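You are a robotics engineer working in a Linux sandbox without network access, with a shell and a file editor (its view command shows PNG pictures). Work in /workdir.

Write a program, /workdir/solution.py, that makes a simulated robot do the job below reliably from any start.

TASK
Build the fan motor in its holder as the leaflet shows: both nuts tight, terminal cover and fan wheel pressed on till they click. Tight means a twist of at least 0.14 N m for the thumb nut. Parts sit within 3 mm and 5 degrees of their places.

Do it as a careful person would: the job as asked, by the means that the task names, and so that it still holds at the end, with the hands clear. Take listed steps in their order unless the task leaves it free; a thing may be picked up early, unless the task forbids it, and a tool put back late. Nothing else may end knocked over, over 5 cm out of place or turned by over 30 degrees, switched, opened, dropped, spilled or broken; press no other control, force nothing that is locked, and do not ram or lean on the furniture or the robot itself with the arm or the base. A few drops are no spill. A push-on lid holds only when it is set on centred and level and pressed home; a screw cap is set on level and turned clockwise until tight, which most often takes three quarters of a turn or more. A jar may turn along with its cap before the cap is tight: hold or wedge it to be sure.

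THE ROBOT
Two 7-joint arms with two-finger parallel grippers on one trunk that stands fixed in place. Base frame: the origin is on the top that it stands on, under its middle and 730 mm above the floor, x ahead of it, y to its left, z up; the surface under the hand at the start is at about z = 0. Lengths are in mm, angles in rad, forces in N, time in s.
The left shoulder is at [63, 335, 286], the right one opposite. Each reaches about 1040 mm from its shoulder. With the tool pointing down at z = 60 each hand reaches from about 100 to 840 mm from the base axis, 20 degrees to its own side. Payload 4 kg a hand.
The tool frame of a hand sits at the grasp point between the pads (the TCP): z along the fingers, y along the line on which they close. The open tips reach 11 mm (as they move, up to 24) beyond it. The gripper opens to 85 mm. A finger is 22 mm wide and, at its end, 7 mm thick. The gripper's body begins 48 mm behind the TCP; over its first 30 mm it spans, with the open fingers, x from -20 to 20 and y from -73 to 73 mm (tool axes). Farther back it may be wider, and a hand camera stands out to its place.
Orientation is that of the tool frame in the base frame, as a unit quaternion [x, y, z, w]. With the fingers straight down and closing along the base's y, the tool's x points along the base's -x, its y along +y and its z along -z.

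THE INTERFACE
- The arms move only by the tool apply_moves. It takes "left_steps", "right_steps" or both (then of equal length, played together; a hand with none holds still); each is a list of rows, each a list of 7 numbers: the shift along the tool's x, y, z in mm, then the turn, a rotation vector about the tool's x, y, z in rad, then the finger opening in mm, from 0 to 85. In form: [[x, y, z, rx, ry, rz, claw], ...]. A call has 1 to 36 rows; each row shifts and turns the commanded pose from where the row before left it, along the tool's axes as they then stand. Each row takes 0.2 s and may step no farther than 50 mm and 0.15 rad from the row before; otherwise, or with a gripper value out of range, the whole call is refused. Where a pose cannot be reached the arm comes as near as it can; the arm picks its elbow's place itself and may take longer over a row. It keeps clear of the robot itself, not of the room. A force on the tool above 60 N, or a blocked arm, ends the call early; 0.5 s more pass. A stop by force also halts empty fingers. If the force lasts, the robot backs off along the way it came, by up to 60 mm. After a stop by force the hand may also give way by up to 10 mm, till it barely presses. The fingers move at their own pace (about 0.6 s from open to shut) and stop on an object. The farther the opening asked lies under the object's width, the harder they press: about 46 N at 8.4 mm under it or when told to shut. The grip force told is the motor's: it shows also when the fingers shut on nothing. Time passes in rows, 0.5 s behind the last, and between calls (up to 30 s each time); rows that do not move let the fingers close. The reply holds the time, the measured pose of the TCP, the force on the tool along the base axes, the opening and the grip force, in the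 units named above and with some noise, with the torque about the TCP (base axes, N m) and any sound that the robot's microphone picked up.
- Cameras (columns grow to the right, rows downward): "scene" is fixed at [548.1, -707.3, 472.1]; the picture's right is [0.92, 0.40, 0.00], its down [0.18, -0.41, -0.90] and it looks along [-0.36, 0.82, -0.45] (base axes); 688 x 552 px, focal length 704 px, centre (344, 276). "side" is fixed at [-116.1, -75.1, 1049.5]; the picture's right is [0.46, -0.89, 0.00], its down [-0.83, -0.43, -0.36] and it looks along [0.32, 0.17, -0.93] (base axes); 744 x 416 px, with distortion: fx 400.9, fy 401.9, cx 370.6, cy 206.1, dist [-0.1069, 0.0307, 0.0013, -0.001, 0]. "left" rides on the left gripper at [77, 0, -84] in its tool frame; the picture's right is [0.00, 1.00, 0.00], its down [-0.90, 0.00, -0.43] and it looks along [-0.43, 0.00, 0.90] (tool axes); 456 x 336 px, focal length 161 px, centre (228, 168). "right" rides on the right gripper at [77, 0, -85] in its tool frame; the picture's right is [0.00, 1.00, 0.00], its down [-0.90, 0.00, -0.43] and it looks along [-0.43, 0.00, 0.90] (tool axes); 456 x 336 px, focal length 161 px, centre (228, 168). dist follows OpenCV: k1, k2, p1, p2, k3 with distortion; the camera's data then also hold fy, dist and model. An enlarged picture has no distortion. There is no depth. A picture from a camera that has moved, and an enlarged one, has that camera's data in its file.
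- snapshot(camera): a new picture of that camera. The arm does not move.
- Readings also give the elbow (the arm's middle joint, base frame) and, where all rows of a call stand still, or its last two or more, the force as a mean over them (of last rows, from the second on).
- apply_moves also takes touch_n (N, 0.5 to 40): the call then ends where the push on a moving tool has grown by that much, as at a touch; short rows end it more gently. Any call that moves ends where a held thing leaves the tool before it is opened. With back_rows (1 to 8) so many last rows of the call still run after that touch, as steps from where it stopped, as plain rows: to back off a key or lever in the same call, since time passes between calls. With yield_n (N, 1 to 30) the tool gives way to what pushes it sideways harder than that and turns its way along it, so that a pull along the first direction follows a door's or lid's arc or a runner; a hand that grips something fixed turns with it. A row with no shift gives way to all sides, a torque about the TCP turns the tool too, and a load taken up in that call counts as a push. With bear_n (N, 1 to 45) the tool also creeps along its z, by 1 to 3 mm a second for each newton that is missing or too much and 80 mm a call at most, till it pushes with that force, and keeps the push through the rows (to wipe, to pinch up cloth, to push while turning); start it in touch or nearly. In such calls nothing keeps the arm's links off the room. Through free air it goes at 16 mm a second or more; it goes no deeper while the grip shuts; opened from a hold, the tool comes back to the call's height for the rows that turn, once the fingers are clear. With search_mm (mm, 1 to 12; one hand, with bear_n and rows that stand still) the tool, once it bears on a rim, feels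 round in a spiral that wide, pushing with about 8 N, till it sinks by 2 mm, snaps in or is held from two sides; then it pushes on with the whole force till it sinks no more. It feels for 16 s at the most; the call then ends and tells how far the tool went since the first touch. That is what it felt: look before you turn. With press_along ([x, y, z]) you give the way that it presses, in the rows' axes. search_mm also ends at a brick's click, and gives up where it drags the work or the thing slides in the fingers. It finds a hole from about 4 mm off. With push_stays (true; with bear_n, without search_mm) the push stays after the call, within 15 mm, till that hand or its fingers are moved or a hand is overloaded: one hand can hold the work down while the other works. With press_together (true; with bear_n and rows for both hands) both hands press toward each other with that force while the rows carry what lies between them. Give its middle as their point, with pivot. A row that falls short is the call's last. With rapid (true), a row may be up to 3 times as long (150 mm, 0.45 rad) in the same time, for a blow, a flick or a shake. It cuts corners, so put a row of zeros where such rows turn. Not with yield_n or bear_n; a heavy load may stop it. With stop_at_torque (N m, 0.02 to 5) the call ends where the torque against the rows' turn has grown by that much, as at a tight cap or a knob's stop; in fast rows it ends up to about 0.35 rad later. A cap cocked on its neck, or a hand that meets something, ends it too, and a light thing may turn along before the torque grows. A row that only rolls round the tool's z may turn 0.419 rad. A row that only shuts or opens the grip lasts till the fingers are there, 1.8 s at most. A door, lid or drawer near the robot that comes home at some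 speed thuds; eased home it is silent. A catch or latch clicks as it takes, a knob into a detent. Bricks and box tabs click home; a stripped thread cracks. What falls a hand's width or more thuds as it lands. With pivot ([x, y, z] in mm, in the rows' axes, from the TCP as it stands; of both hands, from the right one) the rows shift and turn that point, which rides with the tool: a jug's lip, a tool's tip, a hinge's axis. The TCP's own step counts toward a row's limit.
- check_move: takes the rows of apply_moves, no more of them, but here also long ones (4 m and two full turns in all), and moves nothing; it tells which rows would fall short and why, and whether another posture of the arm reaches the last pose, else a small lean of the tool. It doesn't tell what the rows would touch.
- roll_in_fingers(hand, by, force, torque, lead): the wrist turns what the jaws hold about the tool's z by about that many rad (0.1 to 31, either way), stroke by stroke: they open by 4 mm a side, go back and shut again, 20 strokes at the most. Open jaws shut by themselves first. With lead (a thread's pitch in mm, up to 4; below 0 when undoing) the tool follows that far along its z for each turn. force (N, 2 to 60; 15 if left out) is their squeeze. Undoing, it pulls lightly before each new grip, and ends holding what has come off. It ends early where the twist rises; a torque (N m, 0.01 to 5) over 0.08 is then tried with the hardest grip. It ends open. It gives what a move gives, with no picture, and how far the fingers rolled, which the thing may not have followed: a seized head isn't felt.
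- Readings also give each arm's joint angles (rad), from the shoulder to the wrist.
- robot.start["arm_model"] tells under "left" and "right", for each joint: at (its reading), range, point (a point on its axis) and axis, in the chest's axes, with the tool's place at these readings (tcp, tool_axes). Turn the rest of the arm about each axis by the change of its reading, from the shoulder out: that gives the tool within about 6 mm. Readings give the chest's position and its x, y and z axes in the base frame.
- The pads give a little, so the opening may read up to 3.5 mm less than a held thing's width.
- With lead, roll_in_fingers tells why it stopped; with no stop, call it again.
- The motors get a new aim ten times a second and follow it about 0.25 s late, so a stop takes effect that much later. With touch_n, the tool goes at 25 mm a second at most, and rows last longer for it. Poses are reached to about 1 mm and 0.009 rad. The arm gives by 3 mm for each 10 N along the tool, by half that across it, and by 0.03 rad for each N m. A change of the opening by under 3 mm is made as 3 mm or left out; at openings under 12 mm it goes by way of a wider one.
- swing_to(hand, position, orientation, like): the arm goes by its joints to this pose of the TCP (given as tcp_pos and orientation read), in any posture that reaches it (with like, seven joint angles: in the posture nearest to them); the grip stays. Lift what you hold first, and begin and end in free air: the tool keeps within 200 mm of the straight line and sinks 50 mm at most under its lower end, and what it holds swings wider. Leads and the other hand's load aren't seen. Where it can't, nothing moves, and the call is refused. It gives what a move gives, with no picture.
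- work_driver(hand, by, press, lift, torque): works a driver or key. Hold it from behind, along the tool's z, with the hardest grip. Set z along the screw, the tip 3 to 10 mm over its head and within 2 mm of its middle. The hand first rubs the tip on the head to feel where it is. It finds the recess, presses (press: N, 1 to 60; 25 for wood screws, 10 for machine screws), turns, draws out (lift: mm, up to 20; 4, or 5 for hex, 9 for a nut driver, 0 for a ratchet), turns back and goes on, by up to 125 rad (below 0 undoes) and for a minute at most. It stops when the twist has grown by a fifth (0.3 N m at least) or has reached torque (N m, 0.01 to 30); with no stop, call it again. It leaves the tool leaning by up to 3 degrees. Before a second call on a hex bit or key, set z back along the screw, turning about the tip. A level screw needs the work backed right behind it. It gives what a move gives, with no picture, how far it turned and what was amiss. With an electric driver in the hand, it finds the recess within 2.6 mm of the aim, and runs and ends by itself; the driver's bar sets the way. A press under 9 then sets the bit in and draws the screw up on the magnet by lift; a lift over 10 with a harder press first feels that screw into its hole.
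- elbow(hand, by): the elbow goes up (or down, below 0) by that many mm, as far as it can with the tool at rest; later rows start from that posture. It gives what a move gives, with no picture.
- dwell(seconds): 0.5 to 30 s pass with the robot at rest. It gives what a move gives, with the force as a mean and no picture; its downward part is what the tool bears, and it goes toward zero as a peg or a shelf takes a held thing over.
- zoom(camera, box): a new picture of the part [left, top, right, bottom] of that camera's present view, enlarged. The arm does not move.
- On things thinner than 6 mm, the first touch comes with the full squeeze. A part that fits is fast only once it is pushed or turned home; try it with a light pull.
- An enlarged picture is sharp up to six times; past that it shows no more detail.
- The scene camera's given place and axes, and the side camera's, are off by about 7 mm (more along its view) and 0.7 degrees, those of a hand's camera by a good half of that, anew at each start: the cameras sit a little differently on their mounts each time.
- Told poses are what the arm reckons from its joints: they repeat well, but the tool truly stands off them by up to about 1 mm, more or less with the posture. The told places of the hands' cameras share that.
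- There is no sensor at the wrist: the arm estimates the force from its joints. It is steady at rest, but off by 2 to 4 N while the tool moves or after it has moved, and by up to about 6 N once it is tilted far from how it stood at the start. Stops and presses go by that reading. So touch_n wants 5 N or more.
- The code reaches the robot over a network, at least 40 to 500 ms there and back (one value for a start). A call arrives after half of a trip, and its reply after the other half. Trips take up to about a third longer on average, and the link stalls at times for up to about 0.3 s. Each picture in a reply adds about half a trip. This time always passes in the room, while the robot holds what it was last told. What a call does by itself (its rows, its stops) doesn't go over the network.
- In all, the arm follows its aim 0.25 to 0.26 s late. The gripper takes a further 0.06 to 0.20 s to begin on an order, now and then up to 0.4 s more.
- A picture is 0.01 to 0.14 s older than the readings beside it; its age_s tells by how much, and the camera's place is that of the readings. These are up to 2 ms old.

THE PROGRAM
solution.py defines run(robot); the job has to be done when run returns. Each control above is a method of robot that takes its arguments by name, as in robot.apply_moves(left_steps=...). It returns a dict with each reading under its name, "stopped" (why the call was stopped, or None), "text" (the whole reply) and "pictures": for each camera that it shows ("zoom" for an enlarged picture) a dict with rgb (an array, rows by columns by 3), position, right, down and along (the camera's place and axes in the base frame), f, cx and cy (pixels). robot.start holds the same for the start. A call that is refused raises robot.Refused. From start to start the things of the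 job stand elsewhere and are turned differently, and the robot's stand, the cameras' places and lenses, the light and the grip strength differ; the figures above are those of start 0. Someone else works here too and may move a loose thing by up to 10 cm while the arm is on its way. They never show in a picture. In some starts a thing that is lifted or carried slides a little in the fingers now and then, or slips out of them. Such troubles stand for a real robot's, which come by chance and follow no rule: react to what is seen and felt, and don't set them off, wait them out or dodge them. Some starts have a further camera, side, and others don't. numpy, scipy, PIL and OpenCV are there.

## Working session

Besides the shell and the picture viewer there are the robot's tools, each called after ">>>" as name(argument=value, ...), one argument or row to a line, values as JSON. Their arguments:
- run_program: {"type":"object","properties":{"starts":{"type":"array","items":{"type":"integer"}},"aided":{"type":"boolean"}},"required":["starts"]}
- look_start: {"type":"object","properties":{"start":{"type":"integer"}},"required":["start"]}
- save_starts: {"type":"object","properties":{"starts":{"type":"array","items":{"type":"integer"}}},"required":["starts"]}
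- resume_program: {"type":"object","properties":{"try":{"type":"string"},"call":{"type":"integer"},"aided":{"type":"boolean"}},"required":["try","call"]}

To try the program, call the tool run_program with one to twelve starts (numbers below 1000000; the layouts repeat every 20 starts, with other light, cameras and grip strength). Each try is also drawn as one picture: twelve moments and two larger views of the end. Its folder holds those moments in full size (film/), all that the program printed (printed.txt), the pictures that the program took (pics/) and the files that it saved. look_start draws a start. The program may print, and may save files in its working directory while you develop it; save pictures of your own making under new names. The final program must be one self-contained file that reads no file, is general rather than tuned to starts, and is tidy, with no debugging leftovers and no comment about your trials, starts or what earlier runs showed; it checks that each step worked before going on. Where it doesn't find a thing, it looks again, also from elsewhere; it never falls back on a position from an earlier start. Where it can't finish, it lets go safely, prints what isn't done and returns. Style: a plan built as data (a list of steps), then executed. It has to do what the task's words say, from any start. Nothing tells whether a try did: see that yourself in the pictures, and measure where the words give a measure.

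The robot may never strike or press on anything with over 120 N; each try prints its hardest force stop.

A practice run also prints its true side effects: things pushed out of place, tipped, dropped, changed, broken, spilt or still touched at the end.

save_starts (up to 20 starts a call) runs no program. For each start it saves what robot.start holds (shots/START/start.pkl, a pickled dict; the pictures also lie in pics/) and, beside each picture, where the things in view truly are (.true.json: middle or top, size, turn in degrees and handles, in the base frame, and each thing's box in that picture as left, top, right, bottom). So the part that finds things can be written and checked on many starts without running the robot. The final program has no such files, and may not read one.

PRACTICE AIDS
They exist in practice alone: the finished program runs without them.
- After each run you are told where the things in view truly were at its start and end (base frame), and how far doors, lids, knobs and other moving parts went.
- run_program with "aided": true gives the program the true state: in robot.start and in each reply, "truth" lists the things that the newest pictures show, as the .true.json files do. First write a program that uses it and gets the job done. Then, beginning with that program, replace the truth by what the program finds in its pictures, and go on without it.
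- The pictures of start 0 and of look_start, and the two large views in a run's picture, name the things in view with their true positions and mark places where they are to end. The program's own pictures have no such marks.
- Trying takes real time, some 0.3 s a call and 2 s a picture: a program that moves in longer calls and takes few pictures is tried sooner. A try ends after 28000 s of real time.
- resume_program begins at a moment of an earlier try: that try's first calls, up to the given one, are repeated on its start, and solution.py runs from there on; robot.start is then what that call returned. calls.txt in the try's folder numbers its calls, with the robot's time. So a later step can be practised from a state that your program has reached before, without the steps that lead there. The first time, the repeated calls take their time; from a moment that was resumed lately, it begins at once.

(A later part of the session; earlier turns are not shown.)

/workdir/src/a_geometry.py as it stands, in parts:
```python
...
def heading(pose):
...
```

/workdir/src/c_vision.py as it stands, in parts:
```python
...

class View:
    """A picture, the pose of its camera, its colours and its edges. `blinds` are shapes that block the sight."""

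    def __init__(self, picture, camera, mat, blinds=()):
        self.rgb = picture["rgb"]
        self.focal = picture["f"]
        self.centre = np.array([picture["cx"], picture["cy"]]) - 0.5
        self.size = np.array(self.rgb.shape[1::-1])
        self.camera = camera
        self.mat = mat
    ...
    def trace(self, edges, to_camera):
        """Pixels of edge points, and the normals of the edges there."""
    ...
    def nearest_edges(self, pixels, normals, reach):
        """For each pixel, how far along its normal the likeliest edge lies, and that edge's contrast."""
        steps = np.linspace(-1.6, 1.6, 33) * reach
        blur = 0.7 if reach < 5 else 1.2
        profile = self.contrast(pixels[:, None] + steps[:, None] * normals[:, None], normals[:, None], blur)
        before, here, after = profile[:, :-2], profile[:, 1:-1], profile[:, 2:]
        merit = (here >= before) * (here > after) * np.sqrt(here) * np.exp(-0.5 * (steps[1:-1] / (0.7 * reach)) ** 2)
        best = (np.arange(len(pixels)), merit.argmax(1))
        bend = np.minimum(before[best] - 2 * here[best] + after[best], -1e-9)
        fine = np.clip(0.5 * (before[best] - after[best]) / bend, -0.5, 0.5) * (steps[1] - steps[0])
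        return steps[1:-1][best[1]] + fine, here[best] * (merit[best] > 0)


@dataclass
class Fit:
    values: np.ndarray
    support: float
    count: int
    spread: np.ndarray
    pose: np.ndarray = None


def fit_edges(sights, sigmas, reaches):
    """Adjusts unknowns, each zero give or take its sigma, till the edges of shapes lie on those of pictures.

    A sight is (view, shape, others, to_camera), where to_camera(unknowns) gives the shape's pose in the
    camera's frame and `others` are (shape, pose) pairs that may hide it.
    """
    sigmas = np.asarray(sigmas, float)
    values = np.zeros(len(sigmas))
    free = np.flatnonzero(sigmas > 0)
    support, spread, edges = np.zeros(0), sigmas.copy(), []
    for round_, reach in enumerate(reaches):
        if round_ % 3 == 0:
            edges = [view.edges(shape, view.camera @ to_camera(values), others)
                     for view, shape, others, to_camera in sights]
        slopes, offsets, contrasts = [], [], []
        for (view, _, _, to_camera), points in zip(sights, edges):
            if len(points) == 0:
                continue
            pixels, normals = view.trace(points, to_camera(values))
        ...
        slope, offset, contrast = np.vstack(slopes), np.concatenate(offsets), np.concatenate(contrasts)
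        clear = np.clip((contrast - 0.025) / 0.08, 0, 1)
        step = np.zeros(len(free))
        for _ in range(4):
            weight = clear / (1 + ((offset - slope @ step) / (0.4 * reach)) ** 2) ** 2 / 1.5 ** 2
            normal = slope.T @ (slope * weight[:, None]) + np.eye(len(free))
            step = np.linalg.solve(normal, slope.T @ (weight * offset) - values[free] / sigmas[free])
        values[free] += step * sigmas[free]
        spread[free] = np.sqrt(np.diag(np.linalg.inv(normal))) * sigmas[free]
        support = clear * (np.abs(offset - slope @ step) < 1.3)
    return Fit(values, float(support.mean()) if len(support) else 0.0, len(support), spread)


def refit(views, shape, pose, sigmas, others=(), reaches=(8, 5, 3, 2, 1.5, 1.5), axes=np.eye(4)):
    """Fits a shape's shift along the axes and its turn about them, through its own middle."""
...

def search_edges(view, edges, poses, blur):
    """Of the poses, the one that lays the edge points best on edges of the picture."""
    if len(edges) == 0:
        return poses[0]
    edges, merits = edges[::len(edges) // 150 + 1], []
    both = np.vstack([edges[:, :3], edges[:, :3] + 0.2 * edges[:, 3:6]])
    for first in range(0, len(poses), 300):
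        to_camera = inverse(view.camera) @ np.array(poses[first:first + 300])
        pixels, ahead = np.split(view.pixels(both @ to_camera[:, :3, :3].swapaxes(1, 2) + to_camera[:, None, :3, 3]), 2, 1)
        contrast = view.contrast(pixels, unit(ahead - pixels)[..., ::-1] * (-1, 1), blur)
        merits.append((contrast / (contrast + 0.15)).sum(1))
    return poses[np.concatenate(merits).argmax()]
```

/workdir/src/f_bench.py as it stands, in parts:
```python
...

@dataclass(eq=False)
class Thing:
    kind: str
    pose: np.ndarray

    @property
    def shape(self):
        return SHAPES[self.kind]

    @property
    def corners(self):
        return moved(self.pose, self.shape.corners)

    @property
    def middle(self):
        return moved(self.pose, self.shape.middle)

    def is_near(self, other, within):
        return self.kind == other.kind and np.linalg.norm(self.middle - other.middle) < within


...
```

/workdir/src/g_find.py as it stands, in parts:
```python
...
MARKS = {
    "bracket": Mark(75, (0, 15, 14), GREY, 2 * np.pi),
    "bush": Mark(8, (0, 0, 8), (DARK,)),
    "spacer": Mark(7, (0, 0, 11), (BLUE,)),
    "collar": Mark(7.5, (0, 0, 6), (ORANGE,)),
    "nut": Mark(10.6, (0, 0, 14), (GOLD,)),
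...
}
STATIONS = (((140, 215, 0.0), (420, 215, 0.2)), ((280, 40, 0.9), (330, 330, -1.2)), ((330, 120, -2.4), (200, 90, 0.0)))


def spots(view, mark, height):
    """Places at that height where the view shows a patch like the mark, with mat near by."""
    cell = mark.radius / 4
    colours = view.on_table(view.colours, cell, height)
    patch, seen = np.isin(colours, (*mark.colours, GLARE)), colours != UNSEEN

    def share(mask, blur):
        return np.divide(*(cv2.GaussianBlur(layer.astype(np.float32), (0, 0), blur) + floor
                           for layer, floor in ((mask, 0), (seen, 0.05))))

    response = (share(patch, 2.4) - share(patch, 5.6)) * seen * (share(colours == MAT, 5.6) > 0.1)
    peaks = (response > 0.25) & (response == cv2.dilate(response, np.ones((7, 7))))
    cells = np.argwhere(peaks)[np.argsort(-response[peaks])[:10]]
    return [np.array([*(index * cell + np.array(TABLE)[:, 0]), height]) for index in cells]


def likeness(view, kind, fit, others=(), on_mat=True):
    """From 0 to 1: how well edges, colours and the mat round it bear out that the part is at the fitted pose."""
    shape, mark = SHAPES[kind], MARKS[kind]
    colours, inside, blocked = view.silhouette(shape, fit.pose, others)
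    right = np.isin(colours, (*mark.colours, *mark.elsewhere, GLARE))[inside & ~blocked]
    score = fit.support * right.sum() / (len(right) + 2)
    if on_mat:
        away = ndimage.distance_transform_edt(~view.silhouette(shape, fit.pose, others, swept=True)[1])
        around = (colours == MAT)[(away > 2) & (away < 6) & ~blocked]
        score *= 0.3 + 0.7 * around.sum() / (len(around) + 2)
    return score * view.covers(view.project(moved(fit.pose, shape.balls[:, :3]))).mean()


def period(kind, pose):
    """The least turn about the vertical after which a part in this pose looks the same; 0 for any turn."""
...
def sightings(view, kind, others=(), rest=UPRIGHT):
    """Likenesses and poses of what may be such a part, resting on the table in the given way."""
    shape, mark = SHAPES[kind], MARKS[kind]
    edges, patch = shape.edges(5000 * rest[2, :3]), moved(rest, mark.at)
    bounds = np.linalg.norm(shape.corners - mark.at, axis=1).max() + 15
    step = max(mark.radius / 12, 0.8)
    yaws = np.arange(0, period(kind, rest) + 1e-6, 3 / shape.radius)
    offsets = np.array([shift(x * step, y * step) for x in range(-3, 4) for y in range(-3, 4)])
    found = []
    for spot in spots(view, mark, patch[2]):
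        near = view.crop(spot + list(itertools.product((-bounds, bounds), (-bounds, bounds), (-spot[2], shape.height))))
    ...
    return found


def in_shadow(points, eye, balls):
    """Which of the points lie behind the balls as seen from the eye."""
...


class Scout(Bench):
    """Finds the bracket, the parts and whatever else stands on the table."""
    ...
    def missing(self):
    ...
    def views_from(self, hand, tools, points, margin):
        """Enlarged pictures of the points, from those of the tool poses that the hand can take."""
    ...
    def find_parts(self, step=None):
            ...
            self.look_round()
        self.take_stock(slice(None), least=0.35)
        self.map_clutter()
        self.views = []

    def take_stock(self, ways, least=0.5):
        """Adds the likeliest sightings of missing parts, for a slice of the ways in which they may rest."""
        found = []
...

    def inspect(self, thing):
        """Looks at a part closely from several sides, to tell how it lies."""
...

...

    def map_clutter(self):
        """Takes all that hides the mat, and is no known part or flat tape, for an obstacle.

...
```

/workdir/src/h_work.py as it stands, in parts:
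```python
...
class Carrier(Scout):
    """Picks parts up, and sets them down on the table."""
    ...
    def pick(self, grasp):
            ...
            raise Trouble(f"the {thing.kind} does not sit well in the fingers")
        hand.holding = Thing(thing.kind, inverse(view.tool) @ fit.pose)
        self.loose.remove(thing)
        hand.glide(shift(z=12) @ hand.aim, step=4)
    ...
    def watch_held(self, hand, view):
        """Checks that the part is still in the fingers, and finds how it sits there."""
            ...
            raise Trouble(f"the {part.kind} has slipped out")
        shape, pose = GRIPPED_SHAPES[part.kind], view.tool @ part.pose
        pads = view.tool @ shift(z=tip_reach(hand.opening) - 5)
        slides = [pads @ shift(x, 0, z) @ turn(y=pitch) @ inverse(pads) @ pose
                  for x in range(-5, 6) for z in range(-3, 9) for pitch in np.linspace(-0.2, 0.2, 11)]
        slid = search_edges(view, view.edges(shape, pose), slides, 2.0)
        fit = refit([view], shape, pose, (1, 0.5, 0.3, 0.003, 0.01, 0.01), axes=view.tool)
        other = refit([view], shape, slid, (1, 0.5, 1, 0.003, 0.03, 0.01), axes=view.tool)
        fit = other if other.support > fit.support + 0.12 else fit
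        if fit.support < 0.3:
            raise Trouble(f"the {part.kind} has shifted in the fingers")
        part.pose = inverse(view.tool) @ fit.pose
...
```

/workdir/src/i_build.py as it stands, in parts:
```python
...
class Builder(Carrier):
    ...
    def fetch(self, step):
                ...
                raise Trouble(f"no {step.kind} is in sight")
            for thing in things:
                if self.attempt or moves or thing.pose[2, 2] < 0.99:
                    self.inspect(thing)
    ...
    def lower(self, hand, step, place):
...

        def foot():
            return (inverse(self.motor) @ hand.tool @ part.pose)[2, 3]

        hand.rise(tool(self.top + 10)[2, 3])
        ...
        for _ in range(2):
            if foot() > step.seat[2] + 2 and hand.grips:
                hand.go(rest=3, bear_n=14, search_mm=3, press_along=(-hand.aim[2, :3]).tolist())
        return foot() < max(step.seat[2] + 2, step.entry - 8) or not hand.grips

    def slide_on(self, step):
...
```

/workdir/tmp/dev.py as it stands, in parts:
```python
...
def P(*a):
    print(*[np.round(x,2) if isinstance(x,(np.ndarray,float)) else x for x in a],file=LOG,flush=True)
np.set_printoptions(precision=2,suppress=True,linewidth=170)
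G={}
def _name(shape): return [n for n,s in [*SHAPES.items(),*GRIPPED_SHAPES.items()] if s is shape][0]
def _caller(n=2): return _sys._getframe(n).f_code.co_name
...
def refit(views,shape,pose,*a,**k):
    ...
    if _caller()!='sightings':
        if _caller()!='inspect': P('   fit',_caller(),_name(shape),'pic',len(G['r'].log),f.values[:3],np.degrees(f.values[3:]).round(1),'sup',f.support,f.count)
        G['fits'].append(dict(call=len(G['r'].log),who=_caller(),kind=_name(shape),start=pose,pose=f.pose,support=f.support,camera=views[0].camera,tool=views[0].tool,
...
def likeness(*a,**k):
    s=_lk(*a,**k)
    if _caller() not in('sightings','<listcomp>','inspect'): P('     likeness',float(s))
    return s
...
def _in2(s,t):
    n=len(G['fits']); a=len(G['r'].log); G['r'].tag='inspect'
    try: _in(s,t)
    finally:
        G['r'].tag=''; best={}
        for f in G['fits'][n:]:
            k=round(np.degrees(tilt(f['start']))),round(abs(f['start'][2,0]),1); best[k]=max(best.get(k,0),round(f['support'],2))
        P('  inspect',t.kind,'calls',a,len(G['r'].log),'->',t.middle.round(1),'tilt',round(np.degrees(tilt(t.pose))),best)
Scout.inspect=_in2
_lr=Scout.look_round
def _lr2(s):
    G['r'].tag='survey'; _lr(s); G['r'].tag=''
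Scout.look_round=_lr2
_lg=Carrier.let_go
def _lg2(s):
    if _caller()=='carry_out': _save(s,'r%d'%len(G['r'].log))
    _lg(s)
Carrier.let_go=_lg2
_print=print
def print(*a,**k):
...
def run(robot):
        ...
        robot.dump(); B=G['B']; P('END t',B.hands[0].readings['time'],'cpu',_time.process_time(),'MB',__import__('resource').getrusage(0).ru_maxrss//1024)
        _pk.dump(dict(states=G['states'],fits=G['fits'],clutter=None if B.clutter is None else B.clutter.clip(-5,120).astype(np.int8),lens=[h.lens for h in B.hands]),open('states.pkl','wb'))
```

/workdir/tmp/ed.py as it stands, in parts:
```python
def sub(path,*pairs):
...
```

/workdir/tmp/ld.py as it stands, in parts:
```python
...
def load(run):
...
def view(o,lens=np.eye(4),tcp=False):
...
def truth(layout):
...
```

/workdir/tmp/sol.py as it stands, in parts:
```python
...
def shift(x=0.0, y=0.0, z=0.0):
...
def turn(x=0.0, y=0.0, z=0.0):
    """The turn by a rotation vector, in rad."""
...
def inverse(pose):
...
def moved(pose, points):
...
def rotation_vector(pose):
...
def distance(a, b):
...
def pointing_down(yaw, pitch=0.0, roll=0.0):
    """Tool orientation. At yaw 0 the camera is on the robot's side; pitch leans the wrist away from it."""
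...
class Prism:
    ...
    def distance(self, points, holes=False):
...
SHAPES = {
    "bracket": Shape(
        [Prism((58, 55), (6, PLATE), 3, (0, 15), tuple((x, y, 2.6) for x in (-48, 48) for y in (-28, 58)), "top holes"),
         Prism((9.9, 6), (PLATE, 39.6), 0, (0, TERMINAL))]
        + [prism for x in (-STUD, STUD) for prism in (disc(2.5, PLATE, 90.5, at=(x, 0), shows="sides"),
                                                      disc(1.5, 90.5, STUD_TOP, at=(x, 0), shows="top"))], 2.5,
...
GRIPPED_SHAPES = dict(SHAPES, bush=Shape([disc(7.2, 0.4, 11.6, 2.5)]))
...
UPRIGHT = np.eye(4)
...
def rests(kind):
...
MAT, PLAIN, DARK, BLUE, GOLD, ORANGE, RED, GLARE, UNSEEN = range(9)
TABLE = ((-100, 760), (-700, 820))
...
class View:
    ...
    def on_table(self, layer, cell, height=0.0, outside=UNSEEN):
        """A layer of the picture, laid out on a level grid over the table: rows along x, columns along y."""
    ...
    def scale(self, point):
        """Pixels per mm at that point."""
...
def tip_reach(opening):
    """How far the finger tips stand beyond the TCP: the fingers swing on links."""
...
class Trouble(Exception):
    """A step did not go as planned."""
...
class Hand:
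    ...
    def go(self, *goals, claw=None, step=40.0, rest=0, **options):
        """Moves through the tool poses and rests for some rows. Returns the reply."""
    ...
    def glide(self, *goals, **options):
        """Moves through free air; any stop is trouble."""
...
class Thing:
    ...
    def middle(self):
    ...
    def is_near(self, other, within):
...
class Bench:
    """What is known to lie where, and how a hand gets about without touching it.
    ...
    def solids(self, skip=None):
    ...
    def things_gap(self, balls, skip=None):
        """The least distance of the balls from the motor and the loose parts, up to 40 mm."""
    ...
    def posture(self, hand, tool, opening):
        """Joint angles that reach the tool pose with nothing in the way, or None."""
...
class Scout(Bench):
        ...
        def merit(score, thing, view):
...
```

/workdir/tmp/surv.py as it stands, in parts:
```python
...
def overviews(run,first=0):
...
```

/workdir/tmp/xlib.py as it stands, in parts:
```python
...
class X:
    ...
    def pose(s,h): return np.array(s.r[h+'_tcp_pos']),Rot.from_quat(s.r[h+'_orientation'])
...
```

View /workdir/tmp/m.png

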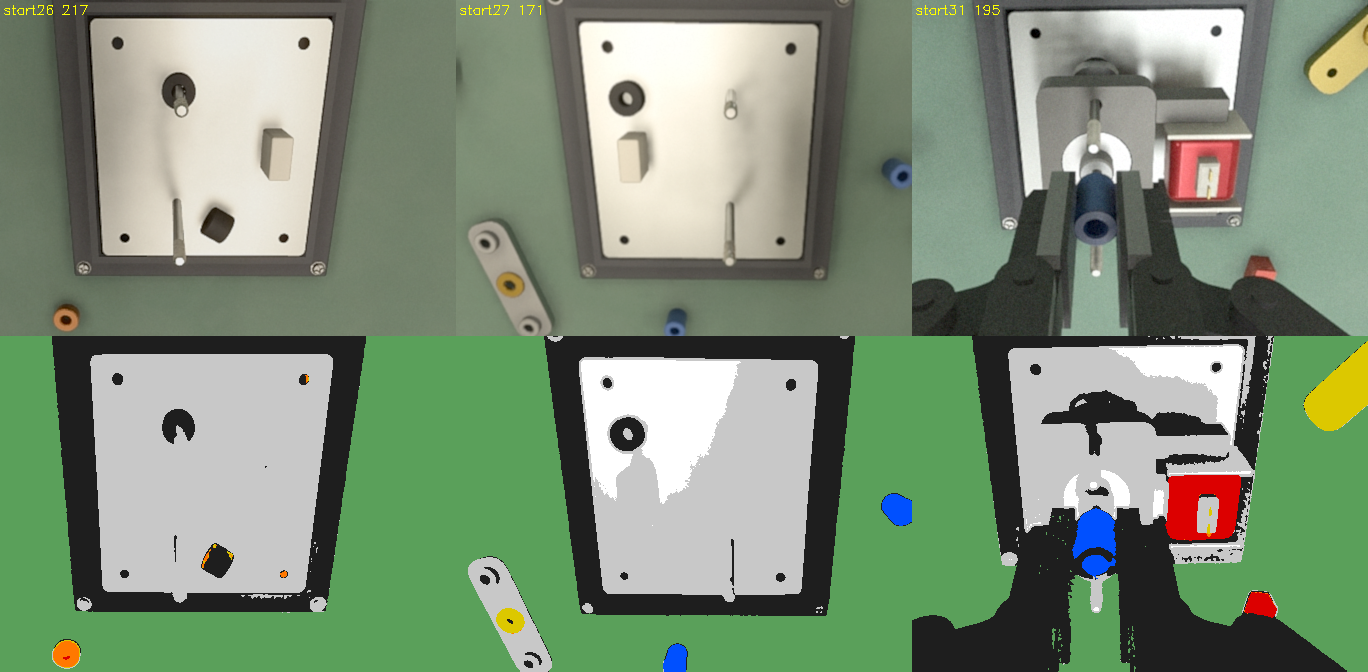

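```bash
cd /workdir; rm -rf tmp/src_ctx6a; cp -r src tmp/src_ctx6a; cat src/a_geometry.py tmp/ed.py build.py; sed -n 1,200p src/d_arms.py
```

```text
"""Builds the fan motor in its holder, following the leaflet.

The parts are found with the hand cameras by fitting their shapes to the edges in the pictures.
PLAN lists the leaflet's steps; each is carried out and then checked. Lengths are in mm.
"""
import contextlib
import functools
import itertools
from collections import Counter
from dataclasses import dataclass, field, replace

import cv2
import numpy as np
from scipy import ndimage
from scipy.spatial.transform import Rotation


# ---------------------------------------------------------------- poses (4 x 4 matrices)

def shift(x=0.0, y=0.0, z=0.0):
    pose = np.eye(4)
    pose[:3, 3] = x, y, z
    return pose


def turn(x=0.0, y=0.0, z=0.0):
    """The turn by a rotation vector, in rad."""
    pose = np.eye(4)
    pose[:3, :3] = cv2.Rodrigues(np.array([x, y, z], float))[0]
    return pose


def twist(six):
    return shift(*six[:3]) @ turn(*six[3:6])


def inverse(pose):
    back = np.eye(4)
    back[:3, :3] = pose[:3, :3].T
    back[:3, 3] = -pose[:3, :3].T @ pose[:3, 3]
    return back


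def moved(pose, points):
    return np.asarray(points, float) @ pose[:3, :3].T + pose[:3, 3]


def rotation_vector(pose):
    return Rotation.from_matrix(pose[:3, :3]).as_rotvec()


def heading(pose):
    return np.arctan2(pose[1, 0], pose[0, 0])


def tilt(pose):
    return np.arccos(np.clip(pose[2, 2], -1, 1))


def distance(a, b):
    return float(np.linalg.norm(a[:3, 3] - b[:3, 3]))


def standing(x, y, yaw=0.0, z=0.0):
    return shift(x, y, z) @ turn(z=yaw)


def pointing_down(yaw, pitch=0.0, roll=0.0):
    """Tool orientation. At yaw 0 the camera is on the robot's side; pitch leans the wrist away from it."""
    return turn(z=yaw) @ turn(y=pitch) @ turn(x=roll) @ np.diag([-1.0, 1.0, -1.0, 1.0])


def unit(vectors):
    return vectors / np.maximum(np.linalg.norm(vectors, axis=-1, keepdims=True), 1e-9)
def sub(path,*pairs):
    path='/workdir/'+path; s=open(path).read()
    for a,b in pairs:
        assert s.count(a)==1,(path,a,s.count(a))
        s=s.replace(a,b)
    open(path,'w').write(s)
import sys,glob
src='\n\n'.join(open(f).read() for f in sorted(glob.glob('/workdir/src/*.py')))
open('/workdir/tmp/sol.py','w').write(src)
extra=''.join('\n\n'+open(f).read() for f in sys.argv[1:])
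open('/workdir/solution.py','w').write(src+extra)
# ---------------------------------------------------------------- the robot's own shape and reach

CAMERA_MOUNT = np.array([[0.0, -0.9027, -0.4303, 77.0],
                         [1.0, 0.0, 0.0, 0.0],
                         [0.0, -0.4303, 0.9027, -84.4],
                         [0.0, 0.0, 0.0, 1.0]])
CAMERA_MOUNT[:3, :3] = Rotation.from_matrix(CAMERA_MOUNT[:3, :3]).as_matrix()
WRIST_BEHIND_TCP = 309.0


def tip_reach(opening):
    """How far the finger tips stand beyond the TCP: the fingers swing on links."""
    return np.sqrt(57.5 ** 2 - (opening / 2 - 5.7) ** 2) - 33.2


def finger_balls(opening):
    """Balls (x, y, z, radius) that fill the two fingers, in the tool frame."""
    face, tip = opening / 2, tip_reach(opening)
    side = [(x, face + 3.5, tip - 3.5, 3.5) for x in (-7.5, -2.5, 2.5, 7.5)]
    side += [(x, face + 5, tip - 11, 5) for x in (-6, 0, 6)]
    side += [(x, face + 7, tip - z, 7) for x in (-4, 4) for z in (21, 32)]
    side += [(0, face + 16, tip - 47, 16), (0, face + 28, tip - 55, 15), (0, 42 + opening / 8, -65, 23), (0, 17, -72, 20)]
    return np.array([(x, sign * y, z, r) for x, y, z, r in side for sign in (1, -1)])


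HAND_BALLS = np.array([(0, 0, -85, 25), (0, 0, -112, 42), (0, 0, -150, 42), (0, 0, -190, 42), (0, 0, -230, 42),
                       (0, 0, -270, 45), (0, 0, -309, 50), (82, 0, -94, 22), (55, 0, -110, 15),
                       (-52, 0, -100, 28), (60, 25, -180, 28), (60, -25, -180, 28)], float)


def rod(start, end, radius, spacing=25.0):
    start, end = np.asarray(start, float), np.asarray(end, float)
    centres = np.linspace(start, end, int(np.linalg.norm(end - start) / spacing) + 2)
    return np.column_stack([centres, np.full(len(centres), radius)])


def placed(pose, balls):
    return np.column_stack([moved(pose, balls[:, :3]), balls[:, 3]])


def gap(balls, others):
    """The least distance between two sets of balls; the first set may have leading batch axes."""
    flat = balls.reshape(-1, 4)
    squares = (flat[:, :3] ** 2).sum(1)[:, None] + (others[:, :3] ** 2).sum(1) - 2 * flat[:, :3] @ others[:, :3].T
    gaps = (np.sqrt(np.maximum(squares, 0)) - others[:, 3]).min(1) - flat[:, 3]
    return gaps.reshape(balls.shape[:-1]).min(-1)


MAST_BALLS = np.vstack([rod((0, 0, 5), (0, 0, 60), 48), rod((-13, 0, 108), (-150, 0, 730), 23),
                        [(-170, 0, 800, 130)]] + [rod((-110, y, 99), (58, y, 99), 13, 12) for y in (-17, 0, 17)])


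class Arm:
    """Kinematics of one arm, from the model that the robot gives at the start."""

    def __init__(self, side, start):
        model = start["arm_model"][side]
        chest, axes = np.array(start["chest position"]), np.array(start["chest axes"])
        self.zero = np.array(model["at"])
        self.limits = np.array(model["range"])
        self.points = chest + np.array(model["point"]) @ axes
        self.axes = unit(np.array(model["axis"]) @ axes)
        self.tool = shift(*(chest + np.array(model["tcp"]) @ axes))
        self.tool[:3, :3] = Rotation.from_matrix((np.array(model["tool_axes"]) @ axes).T).as_matrix()
        self.shoulder = np.array([*self.points[0, :2], self.points[1, 2]])
        self.column = np.vstack([rod((*self.shoulder[:2], 0), self.shoulder, 50), (*self.shoulder, 68)])

    def chain(self, joints):
        """The tool pose, and a point on each joint's axis with that axis."""
        pose, points, axes = np.eye(4), [], []
        for point, axis, angle in zip(self.points, self.axes, np.asarray(joints) - self.zero):
            points.append(pose[:3, :3] @ point + pose[:3, 3])
            axes.append(pose[:3, :3] @ axis)
            link = turn(*(axis * angle))
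            link[:3, 3] = point - link[:3, :3] @ point
            pose = pose @ link
        return pose @ self.tool, np.array(points), np.array(axes)

    def links(self, joints):
        """The tool pose and balls that fill the upper arm and the forearm."""
        tool, points, _ = self.chain(joints)
        return tool, rod(points[1], points[3], 50, 35), rod(points[3], points[5], 47, 35)

    @functools.lru_cache(8)
    def balls(self, joints):
        tool, upper, fore = self.links(joints)
        return np.vstack([self.column, upper, fore, placed(tool, HAND_BALLS), placed(tool, finger_balls(85)[-8:])])

    def across(self, wrist):
        """The level direction at right angles to the arm's plane."""
        return unit(np.cross((0, 0, 1), wrist - self.shoulder))

    def elbow_out(self, joints):
        tool, points, _ = self.chain(joints)
        return (points[3] - self.shoulder) @ self.across(moved(tool, (0, 0, -WRIST_BEHIND_TCP)))

    def in_reach(self, wrists):
        span = np.linalg.norm(wrists - self.shoulder, axis=-1)
        return (span > 268) & (span < 712)

    def solve(self, tool, elbow_out=0.0, near=None):
        """Joint angles for a tool pose, the elbow up and that far beside the arm's plane. None if out of reach."""
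        wrist = moved(tool, (0, 0, -WRIST_BEHIND_TCP))
        if not self.in_reach(wrist):
            return None
        ahead, across = wrist - self.shoulder, self.across(wrist)
        if near is None:
            joints = np.array([np.arctan2(ahead[1], ahead[0]) * np.sign(self.axes[0, 2]), 0.5, 0, 1.7, 0, 0.94, 0])
            reached, _, axes = self.chain(joints)
            joints[6] = np.arctan2(np.cross(reached[:3, 0], tool[:3, 0]) @ axes[6], reached[:3, 0] @ tool[:3, 0])
        else:
            joints = np.array(near, float)
        for _ in range(40):
            reached, points, axes = self.chain(joints)
            error = np.r_[tool[:3, 3] - reached[:3, 3], 300 * rotation_vector(tool @ inverse(reached)),
                          elbow_out - (points[3] - self.shoulder) @ across]
            if np.abs(error).max() < 0.5:
                break
            elbow = np.r_[np.cross(axes[:3], points[3] - points[:3]) @ across, np.zeros(4)]
            slope = np.vstack([np.cross(axes, reached[:3, 3] - points).T, 300 * axes.T, elbow])
            step = np.linalg.solve(slope.T @ slope + 100 * np.eye(7), slope.T @ error)
            joints += step * min(1.0, 0.4 / np.abs(step).max())
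        if near is None:
            joints[6] = (joints[6] + np.pi) % (2 * np.pi) - np.pi
        margin = np.array([0.3, 0.3, 0.3, 0.04, 0.3, 0.1, 0.12])
        within = np.all((joints > self.limits[:, 0] + margin) & (joints < self.limits[:, 1] - margin))
        return joints if within and joints[5] > 0.2 and np.abs(error[:6]).max() < 2 else None
```

```bash
cd /workdir; python - <<'EOF'
import sys; sys.path.insert(0,'tmp')
from ed import sub
sub('src/c_vision.py',
('''class View:
''','''@dataclass
class Outline:
    """A shape's edge points where a picture has shown them. It can be fitted like a shape."""
    points: np.ndarray
    middle: np.ndarray

    def edges(self, eye):
        return self.points


class View:
'''),
('''        return steps[1:-1][best[1]] + fine, here[best] * (merit[best] > 0)
''','''        return steps[1:-1][best[1]] + fine, here[best] * (merit[best] > 0)

    def outline(self, shape, pose, others):
        """The shape's edge points, each drawn onto the nearest clear edge of the picture."""
        edges, to_camera = self.edges(shape, pose, others), inverse(self.camera) @ pose
        pixels, normals = self.trace(edges, to_camera)
        offsets, contrasts = self.nearest_edges(pixels, normals, 3)
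        points = moved(to_camera, edges[:, :3])
        points[:, :2] += normals * offsets[:, None] * points[:, 2:] / self.focal
        drawn = np.hstack([moved(inverse(to_camera), points), edges[:, 3:], 0 * points])
        return Outline(drawn[contrasts > 0.07], shape.middle)
'''),
('''    count: int
    spread: np.ndarray
''','''    count: int
'''),
('''    support, spread, edges = np.zeros(0), sigmas.copy(), []
''','''    support, edges = np.zeros(0), []
'''),
('''        spread[free] = np.sqrt(np.diag(np.linalg.inv(normal))) * sigmas[free]
''',''),
('''len(support), spread)''','''len(support))'''),
('''def search_edges(view, edges, poses, blur):
    """Of the poses, the one that lays the edge points best on edges of the picture."""
    if len(edges) == 0:
        return poses[0]
    edges, merits''','''def edge_merits(view, edges, poses, blur):
    """For each of the poses, how well it lays the edge points on edges of the picture."""
    if len(edges) == 0:
        return np.zeros(len(poses))
    edges, merits'''),
('''    return poses[np.concatenate(merits).argmax()]''','''    return np.concatenate(merits)


def search_edges(view, edges, poses, blur):
    return poses[edge_merits(view, edges, poses, blur).argmax()]'''))
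sub('src/f_bench.py',
('''    kind: str
    pose: np.ndarray

''','''    kind: str
    pose: np.ndarray
    outline: Outline = None

'''))
sub('src/h_work.py',
('''        hand.holding = Thing(thing.kind, inverse(view.tool) @ fit.pose)
''','''        outline = view.outline(GRIPPED_SHAPES[thing.kind], fit.pose, others)
        hand.holding = Thing(thing.kind, inverse(view.tool) @ fit.pose, outline)
'''),
('''        shape, pose = GRIPPED_SHAPES[part.kind], view.tool @ part.pose
        pads = view.tool @ shift(z=tip_reach(hand.opening) - 5)
        slides = [pads @ shift(x, 0, z) @ turn(y=pitch) @ inverse(pads) @ pose
                  for x in range(-5, 6) for z in range(-3, 9) for pitch in np.linspace(-0.2, 0.2, 11)]
        slid = search_edges(view, view.edges(shape, pose), slides, 2.0)
        fit = refit([view], shape, pose, (1, 0.5, 0.3, 0.003, 0.01, 0.01), axes=view.tool)
        other = refit([view], shape, slid, (1, 0.5, 1, 0.003, 0.03, 0.01), axes=view.tool)
        fit = other if other.support > fit.support + 0.12 else fit
        if fit.support < 0.3:
''','''        pose = view.tool @ part.pose
        fit = refit([view], part.outline, pose, (0.2, 0.5, 1, 0.003, 0.02, 0.03), axes=view.tool)
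        if fit.support < 0.6:
            pads = view.tool @ shift(z=tip_reach(hand.opening) - 5)
            slides = [pads @ shift(x, 0, z) @ turn(y=pitch) @ inverse(pads) @ pose
                      for x in range(-5, 6) for z in range(-4, 9) for pitch in np.linspace(-0.2, 0.2, 11)]
            slid = search_edges(view, view.edges(part.outline, pose), slides, 2.0)
            other = refit([view], part.outline, slid, (1, 0.5, 1, 0.003, 0.03, 0.03), axes=view.tool)
            fit = other if other.support > fit.support + 0.12 else fit
        if fit.support < 0.5:
'''))
sub('src/i_build.py',
('''        def foot():
            return (inverse(self.motor) @ hand.tool @ part.pose)[2, 3]
''','''        def foot():
            return (inverse(self.motor) @ hand.tool @ part.pose)[:3, 3] - step.seat
'''),
('''            if foot() > step.seat[2] + 2 and hand.grips:
''','''            if foot()[2] > 2 and np.hypot(*foot()[:2]) < 6 and hand.grips:
'''),
('''        return foot() < max(step.seat[2] + 2, step.entry - 8) or not hand.grips
''','''        entered = foot()[2] < max(2, step.entry - step.seat[2] - 8) and np.hypot(*foot()[:2]) < 6
        return entered or not hand.grips
'''))
EOF
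python build.py; cat > tmp/t10.py <<'EOF'
import sys; sys.path.insert(0,'/workdir/tmp')
from ld import *
import collections, types
pairs=pickle.load(open('/workdir/tmp/pairs.pkl','rb')); res=collections.defaultdict(list)
for p in pairs:
    k=p['kind']; v0,v1=p['v0'],p['v1']
    h=types.SimpleNamespace(grips=True,opening=v1.w,holding=Thing(k,inverse(v0.tool)@p['pose'],v0.outline(GRIPPED_SHAPES[k],p['pose'],p['others'])))
    b=h.holding.pose.copy()
    try: Carrier.watch_held(None,h,v1)
    except Trouble as t: print(p['run'],p['call'],k,p['true'].round(1),t); continue
    e=(h.holding.pose-b)[:3,3]; a=np.degrees(rotation_vector(h.holding.pose@inverse(b))); res[k].append((*e,*a))
    if np.abs(e).max()>0.6 or np.abs(a).max()>1.5: print(p['run'],p['call'],k,p['true'].round(1),e,a.round(1))
for k,r in res.items(): print(k,np.median(r,0),np.std(r,0))
EOF
python tmp/t10.py
```

```text
020_start22 80 bush [-0.1  0.4 -3.2] [ 0.89  0.   -4.02] [-0.  -0.4  0. ]
020_start25 172 rotor [ 0.8 -0.4  1.1] [ 0.09 -0.05  0.98] [-0.   0.1  0. ]
022_start22 80 bush [-0.4 -0.3 -1.2] [-0.1   0.05 -0.92] [-0.  -0.3 -0. ]
022_start22 493 fan [0.2 0.  4. ] [ 0.23 -0.1   4.41] [ 0.   0.3 -0.2]
022_start25 620 fan [ 2.3 -1.1  0.7] [0.18 0.12 0.01] [ 0.   0.1 -4.3]
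022_start28 101 bush [-0.3  0.  -2.3] [-0.11  0.04 -1.87] [-0.  -0.1  0.2]
022_start29 87 bush [ 0.7 -0.9 -3.5] the bush has shifted in the fingers
022_start29 96 bush [ 0.  -0.6 -3.6] [-0.99  0.25 -4.31] [-0.   6.8  0.1]
bush [-0.03  0.    0.02 -0.   -0.06 -0.  ] [0.25 0.05 1.1  0.01 1.26 0.05]
bridge [-0.06 -0.    0.09 -0.   -0.04  0.01] [0.02 0.02 0.03 0.01 0.08 0.04]
stator [-0.05  0.    0.01 -0.   -0.09 -0.  ] [0.03 0.05 0.05 0.02 0.07 0.1 ]
rotor [-0.01  0.01  0.   -0.01 -0.02 -0.  ] [0.11 0.03 0.3  0.01 0.15 0.  ]
spacer [-0.06 -0.    0.02 -0.   -0.18 -0.  ] [0.02 0.03 0.05 0.01 0.12 0.02]
collar [-0.01 -0.02  0.07 -0.    0.08 -0.  ] [0.02 0.03 0.06 0.   0.24 0.05]
strap [-0.   -0.01  0.07 -0.    0.08 -0.05] [0.02 0.02 0.05 0.01 0.14 0.08]
nut [-0.01 -0.   -0.01 -0.   -0.05 -0.  ] [0.05 0.04 0.05 0.01 0.17 0.  ]
cover [ 0.04 -0.01 -0.03  0.    0.31  0.05] [0.03 0.07 0.06 0.01 0.28 0.44]
fan [ 0.    0.01  0.03  0.    0.03 -0.06] [0.09 0.06 1.38 0.01 0.1  1.34]
```

```bash
cd /workdir; python - <<'EOF'
import sys,re; sys.path.insert(0,'tmp')
from ed import sub
s=open('src/g_find.py').read()
a=s.index('def spots('); b=s.index('def likeness(')
s=s[:a]+'''def patch_map(view, mark, height, on_mat):
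    """For each cell over the table, how clearly the view shows a patch like the mark at that height."""
    colours = view.on_table(view.colours, mark.radius / 4, height)
    patch, seen = np.isin(colours, mark.colours + (GLARE,) * on_mat), colours != UNSEEN

    def share(mask, blur):
        return np.divide(*(cv2.GaussianBlur(layer.astype(np.float32), (0, 0), blur) + floor
                           for layer, floor in ((mask, 0), (seen, 0.05))))

    response = (share(patch, 2.4) - share(patch, 5.6)) * seen
    return response * (share(colours == MAT, 5.6) > 0.1) if on_mat else response


def spots(views, mark, heights, on_mat=True):
    """Places at any of these heights, the clearest first, where the views show a patch like the mark."""
    response = np.dstack([sum(patch_map(view, mark, height, on_mat) for view in views) for height in heights])
    peaks = (response > 0.25) & (response == ndimage.maximum_filter(response, 7))
    cells = np.argwhere(peaks)[np.argsort(-response[peaks])[:10]]
    return [np.array([*(cell[:2] * mark.radius / 4 + np.array(TABLE)[:, 0]), heights[cell[2]]]) for cell in cells]


'''+s[b:]
a=s.index('    def inspect('); b=s.index('    def map_clutter(')
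s=s[:a]+'''    def views_round(self, centre, points, margin):
        """Enlarged pictures of the points from several sides."""
        def stations(hand):
            for lean in (0, 0.5, -0.5):
                tools = [shift(*centre) @ pointing_down(yaw, lean) @ shift(25, 0, -115) for yaw in range(6)]
                tools = [tool for tool in tools if self.posture(hand, tool, 60) is not None]
                if tools:
                    return tools[::1 + len(tools) // 5]
            return []

        hand = max(self.hands, key=lambda hand: len(stations(hand)))
        hand.go(claw=60, rest=1)
        return self.views_from(hand, stations(hand), points, margin)

    def inspect(self, thing):
        """Looks at a part closely, to tell how it lies: on the table, or else on or against something."""
        views, others = self.views_round(thing.middle, thing.corners, 25), self.solids(thing)
        score, pose = resting_pose(views, thing.kind, others)
        if score < 0.55:
            score, pose = max((score, pose), tumbled_pose(views, thing, others), key=lambda found: found[0])
        if pose is None:
            self.mistaken.append(thing)
            raise Trouble(f"the {thing.kind} is not where it was seen")
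        thing.pose = pose

    def hunt(self, kind):
        """Looks for a part that may have fallen onto the motor or onto something else."""
        mark = MARKS[kind]
        views = self.views_round(moved(self.motor, (0, 15, 70)), moved(self.motor, SHAPES["bracket"].corners), 50)
        found = spots(views + [view for _, view, _ in self.views], mark, HEIGHTS, on_mat=False)
        things = [Thing(kind, shift(*(spot - mark.at))) for spot in found if self.things_gap(np.array([(*spot, 0)])) > 2]
        things = [thing for thing in things if not any(thing.is_near(other, 10) for other in self.mistaken)]
        for thing in things[:3]:
            with contextlib.suppress(Trouble):
                self.inspect(thing)
                return self.loose.append(thing)

'''+s[b:]
open('src/g_find.py','w').write(s)
sub('src/g_find.py',
('spots(view, mark, patch[2])','spots([view], mark, [patch[2]])'),
('''STATIONS = (''','''HEIGHTS = np.arange(4, 110, 4)
STATIONS = ('''),
('''def in_shadow(''','''def resting_pose(views, kind, others):
    """The likeness and the pose of a part that close views show resting on the table."""
    shape, best, evidence = SHAPES[kind], (0, None), 0
    for rest in rests(kind):
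        found = [entry for view in views for entry in sightings(view, kind, others, rest)]
        spin = 0.1 * bool(period(kind, rest))
        for _, pose in sorted(found, key=lambda entry: -entry[0])[:3]:
            fit = refit(views, shape, pose, (1, 1, 0.7, 0.03, 0.03, spin), others)
            score = np.mean([likeness(view, kind, fit, others) for view in views])
            if fit.count * (score - 0.33) > evidence:
                level = refit(views, shape, pose, (1, 1, 0, 0, 0, spin), others) if rest is UPRIGHT else fit
                best, evidence = (score, level.pose), fit.count * (score - 0.33)
    return best


def scattered(poses, centre, radius, spread, random):
    """The poses, each shifted and turned about a centre at random, by about `spread` at that radius."""
    steps = np.tile(np.eye(4), (len(poses), 1, 1))
    steps[:, :3, :3] = Rotation.from_rotvec(random.normal(0, min(spread / radius, 0.35), (len(poses), 3))).as_matrix()
    steps[:, :3, 3] = random.normal(0, min(spread / 2, 3), (len(poses), 3))
    return poses @ shift(*centre) @ steps @ shift(*np.negative(centre))


def tumbled_pose(views, thing, others):
    """The likeness and the pose of a part that close views show near the thing, lying in any way."""
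    shape, mark, random = thing.shape, MARKS[thing.kind], np.random.default_rng(0)
    near = [spot for spot in spots(views, mark, HEIGHTS, on_mat=False)
            if np.linalg.norm(spot - moved(thing.pose, mark.at)) < 25] if views else []
    best, evidence = (0, None), 0
    for spot, rest in itertools.product(near[:1], rests(thing.kind)):
        edges = shape.edges(5000 * rest[2, :3])
        poses = np.array([shift(*spot) @ turn(z=yaw) @ shift(*-moved(rest, mark.at)) @ rest for yaw in np.arange(0, 6.3, 0.1)])
        for spread in (20, 5, 3, 2):
            poses = scattered(np.repeat(poses, 50, 0), mark.at, shape.radius, spread, random)
            merits = sum(edge_merits(view, edges, poses, min(spread, 4) * view.scale(spot) / 3) for view in views)
            poses = poses[np.argsort(-merits)[:60]]
        for pose in poses[::10]:
            fit = refit(views, shape, pose, (2, 2, 2, 0.2, 0.2, 0.2), others, (12, 8, 5, 5, 3, 2, 2, 1.5, 1.5))
            score = np.mean([likeness(view, thing.kind, fit, others, on_mat=False) for view in views])
            if fit.count * (score - 0.4) > evidence:
                best, evidence = (score, fit.pose), fit.count * (score - 0.4)
    return best


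def in_shadow('''),
('''        self.take_stock(slice(None), least=0.35)
''','''        self.map_clutter()
        for kind in list(self.missing.elements()):
            self.hunt(kind)
        self.take_stock(slice(None), least=0.35)
'''))
sub('src/i_build.py',
('''            for thing in things:
                if self.attempt''','''            things = [thing for thing in things if distance(thing.pose, self.motor) < 90] or things
            for thing in things:
                if self.attempt'''))
EOF
python build.py; cat > tmp/t11.py <<'EOF'
import sys,time; sys.path.insert(0,'/workdir/tmp')
from surv import *
for run,first in (('022_start26',100),('022_start27',77),('022_start33',110),('022_start29',106)):
    vs=[v for _,v in itertools.islice(overviews('/workdir/runs/'+run,first),12)]
    t=time.time(); print(run,[tuple(s.round().astype(int).tolist()) for s in spots(vs,MARKS['bush'],HEIGHTS,False)],time.time()-t)
for k in ('nut','spacer','collar','cover','bridge','strap','stator','rotor','fan'):
    print(k,[tuple(s.round().astype(int).tolist()) for s in spots(vs,MARKS[k],HEIGHTS,False)],[p[:2,3].round() for kk,p in truth(29) if kk==k])
EOF
python tmp/t11.py
```

```text
022_start26 [(340, 36, 16), (360, -28, 20), (418, 32, 8), (418, 4, 12), (418, -20, 12), (354, 76, 8), (418, 68, 8), (290, 18, 8), (290, 26, 4), (290, 0, 4)] 3.055032968521118
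022_start27 [(390, -16, 20), (420, 26, 8), (352, 78, 8), (384, 78, 8), (296, 226, 4), (418, 72, 8), (410, 78, 8), (342, -56, 8), (316, 78, 8), (360, -56, 8)] 3.048393487930298
022_start33 [(338, -62, 16), (334, -106, 16), (416, -88, 12), (418, -34, 8), (378, -158, 8), (288, -106, 8), (372, -24, 8), (288, -60, 16), (328, -24, 8), (356, -24, 8)] 3.155954599380493
022_start29 [(368, 54, 8), (368, 36, 8), (284, 98, 20), (334, -8, 8), (306, -8, 8), (368, 6, 8), (324, 130, 4), (358, 130, 4), (180, 134, 4), (292, 128, 4)] 3.18171763420105
nut [(324, -64, 12), (483, 185, 20), (300, 196, 12), (486, 217, 32), (300, -395, 4), (298, -369, 8), (170, 0, 8), (72, -234, 4), (19, -250, 4), (507, -520, 32)] [array([301., 195.]), array([324., -64.])]
spacer [(428, 93, 12), (434, 136, 12), (367, -360, 4), (369, -382, 8), (506, -522, 52), (404, 102, 48), (430, 103, 56), (638, 10, 28), (548, -556, 8), (416, 116, 44)] [array([435., 137.]), array([428.,  92.])]
collar [(256, 176, 4), (509, -451, 52), (498, -625, 40), (502, -634, 32), (611, 112, 76), (603, 101, 88), (637, -27, 28), (243, 132, 52), (247, 144, 40), (622, -10, 60)] [array([257., 176.])]
cover [(382, -117, 8), (501, 182, 48), (386, 178, 16), (372, 182, 12), (573, -288, 32), (564, -236, 36), (370, 198, 20), (393, 196, 16), (519, 144, 76), (532, -113, 64)] [array([ 382., -117.])]
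bridge [(322, -64, 8), (482, 184, 24), (488, 218, 36), (170, 0, 8), (300, 196, 20), (300, -352, 4), (298, -368, 4), (298, -398, 4), (502, -516, 36), (518, -22, 52)] [array([170.,   0.])]
strap [(324, -62, 12), (302, -386, 4), (54, -238, 4), (302, 196, 12), (483, 191, 20), (686, -254, 52), (648, -260, 108), (170, -2, 8), (505, -518, 36), (522, -24, 48)] [array([  46., -241.])]
stator [(380, 185, 8), (380, -119, 8), (500, 181, 48), (571, -280, 32), (568, -246, 32), (519, 144, 76), (504, -700, 36), (264, -700, 80), (256, -662, 104), (328, 99, 104)] [array([389., 235.])]
rotor [(414, 241, 8), (361, 121, 4), (361, -2, 4), (151, -10, 4), (226, -370, 4), (189, 12, 4), (361, 222, 12), (369, 252, 8), (478, 226, 8), (316, 328, 20)] [array([225., 311.])]
fan [(312, 42, 16), (546, -122, 4), (546, -122, 20), (519, -95, 48), (10, 1, 48), (-4, 1, 20), (532, 125, 4), (519, 111, 36), (519, -411, 8), (519, 180, 52)] [array([ 325., -230.])]
```

```bash
cd /workdir; python - <<'EOF'
import sys; sys.path.insert(0,'tmp')
from ed import sub
sub('src/g_find.py',
('np.argsort(-response[peaks])[:10]]','np.argsort(-response[peaks])[:40]]'),
('for spot in spots([view], mark, [patch[2]]):','for spot in spots([view], mark, [patch[2]])[:10]:'),
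('''        self.map_clutter()
        for kind in list(self.missing.elements()):
            self.hunt(kind)
''','''        for kind in list(self.missing.elements()):
            self.map_clutter()
            self.hunt(kind)
'''))
sub('tmp/dev.py',
("if _caller()!='inspect': P(","if _caller() not in('resting_pose','tumbled_pose'): P("),
("if _caller() not in('sightings','<listcomp>','inspect'):","if _caller() not in('sightings','<listcomp>','resting_pose','tumbled_pose'):"),
("""        G['r'].tag=''; best={}
        for f in G['fits'][n:]:
            k=round(np.degrees(tilt(f['start']))),round(abs(f['start'][2,0]),1); best[k]=max(best.get(k,0),round(f['support'],2))
        P('  inspect',t.kind,'calls',a,len(G['r'].log),'->',t.middle.round(1),'tilt',round(np.degrees(tilt(t.pose))),best)
""","""        G['r'].tag=''; del G['fits'][n:]; G.setdefault('insp',[]).append(dict(a=a,b=len(G['r'].log),kind=t.kind,start=p0,pose=t.pose,others=[(_name(x),p) for x,p in s.solids(t)]))
        P('  inspect',t.kind,'calls',a,len(G['r'].log),moved(p0,t.shape.middle).round(),'->',t.middle.round(1),'tilt',round(np.degrees(tilt(t.pose))),G.pop('scores',''))
"""),
("n=len(G['fits']); a=len(G['r'].log);","n=len(G['fits']); p0=t.pose; a=len(G['r'].log);"),
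("Scout.inspect=_in2\n","""Scout.inspect=_in2
def _scored(f):
    def g(*a):
        r=f(*a); G['scores']=G.get('scores','')+' %s %.2f'%(f.__name__[:4],r[0]); return r
    return g
resting_pose,tumbled_pose=_scored(resting_pose),_scored(tumbled_pose)
_hu=Scout.hunt
def _hu2(s,k): P('  hunt',k,'call',len(G['r'].log)); _hu(s,k)
Scout.hunt=_hu2
def tilt(pose): return np.arccos(np.clip(pose[2,2],-1,1))
"""),
("dict(states=G['states'],","dict(states=G['states'],insp=G.get('insp',[]),"))
sub('src/a_geometry.py',('''def heading(pose):
    return np.arctan2(pose[1, 0], pose[0, 0])


def tilt(pose):
    return np.arccos(np.clip(pose[2, 2], -1, 1))


''',''))
sub('tmp/ld.py',("np.set_printoptions(","def tilt(pose): return np.arccos(np.clip(pose[2,2],-1,1))\ndef heading(p): return np.arctan2(p[1,0],p[0,0])\nnp.set_printoptions("))
EOF
grep -n "heading(\|tilt(" src/*.py
cat > tmp/inject.py <<'EOF'
# ======== practice only: lets parts go over the motor to exercise the recovery
ATTEMPTS=4
INJECT={}; FIRST=2; MOST=2
_tr=Bench.travel
def _tr2(s,hand,goal,joints):
    if _caller()!='slide_on' or s.attempt: return _tr(s,hand,goal,joints)
    import re
    m=re.search(r'start(\d+)',_os.getcwd()); key=int(m[1]) if m else int(abs(G['r'].start['left_tcp_pos'][0])*10)
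    P('  key',key,_os.getcwd())
    if G['i']<INJECT.get(key,FIRST): return _tr(s,hand,goal,joints)
    if G.get('drops',0)>=MOST: raise KeyboardInterrupt
    G['drops']=G.get('drops',0)+1
    rng=np.random.default_rng(key*100+G['i']); a=rng.uniform(0,6.28); r=rng.uniform(8,45)
    _tr(s,hand,goal,joints); hand.glide(shift(r*np.cos(a),r*np.sin(a),0)@goal,step=10)
    hand.go(claw=hand.opening+8,rest=4); hand.holding=None
    raise Trouble('INJECTED drop at %.0f mm'%r)
Bench.travel=_tr2
EOF
python build.py tmp/rec.py tmp/dev.py tmp/inject.py; timeout 500 python tmp/dry.py 0 3 2>&1 | tail -5
```

```text
    for x in Pool(2).imap(one,[int(a) for a in sys.argv[1:]] or range(20)): print(x,flush=True)
             ~~~~~~~~~~~~^^^^^^^^^^^^^^^^^^^^^^^^^^^^^^^^^^^^^^^^^^^^^^^^^
    raise value
NameError: name 'tilt' is not defined
```

```bash
cd /workdir; head -12 tmp/dry.py; sed -i '0,/^from sol import \*/s//from sol import *\ndef tilt(pose): return np.arccos(np.clip(pose[2,2],-1,1))\ndef heading(p): return np.arctan2(p[1,0],p[0,0])/' tmp/dry.py; timeout 500 python tmp/dry.py 0 3 2>&1 | tail -5
```

```text
import sys,os,time,json,glob,io,contextlib; sys.path.insert(0,'/workdir/tmp')
import ld, sol
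from fake import *
from multiprocessing import Pool
BR={15:(289,60),16:(339,10),19:(339,60),5:(239,60),6:(339,10),10:(339,10),11:(339,-40)}
class F2(Fake):
    def apply_moves(s,**kw):
        if 'touch_n' in kw and kw.get('left_steps',kw.get('right_steps'))[0][2]<1.6 : pass
        return super().apply_moves(**kw)|dict(heard='snap' if 'bear_n' in kw else None)
    def roll_in_fingers(s,**kw): s.R['time']+=13; return s.rep(text='rose to the torque')
def fe(sights,sigmas,reaches): return Fit(np.zeros(len(sigmas)),1.,100,np.zeros(len(sigmas)))
def one(L):
    for x in Pool(2).imap(one,[int(a) for a in sys.argv[1:]] or range(20)): print(x,flush=True)
             ~~~~~~~~~~~~^^^^^^^^^^^^^^^^^^^^^^^^^^^^^^^^^^^^^^^^^^^^^^^^^
    raise value
NameError: name 'tilt' is not defined
```

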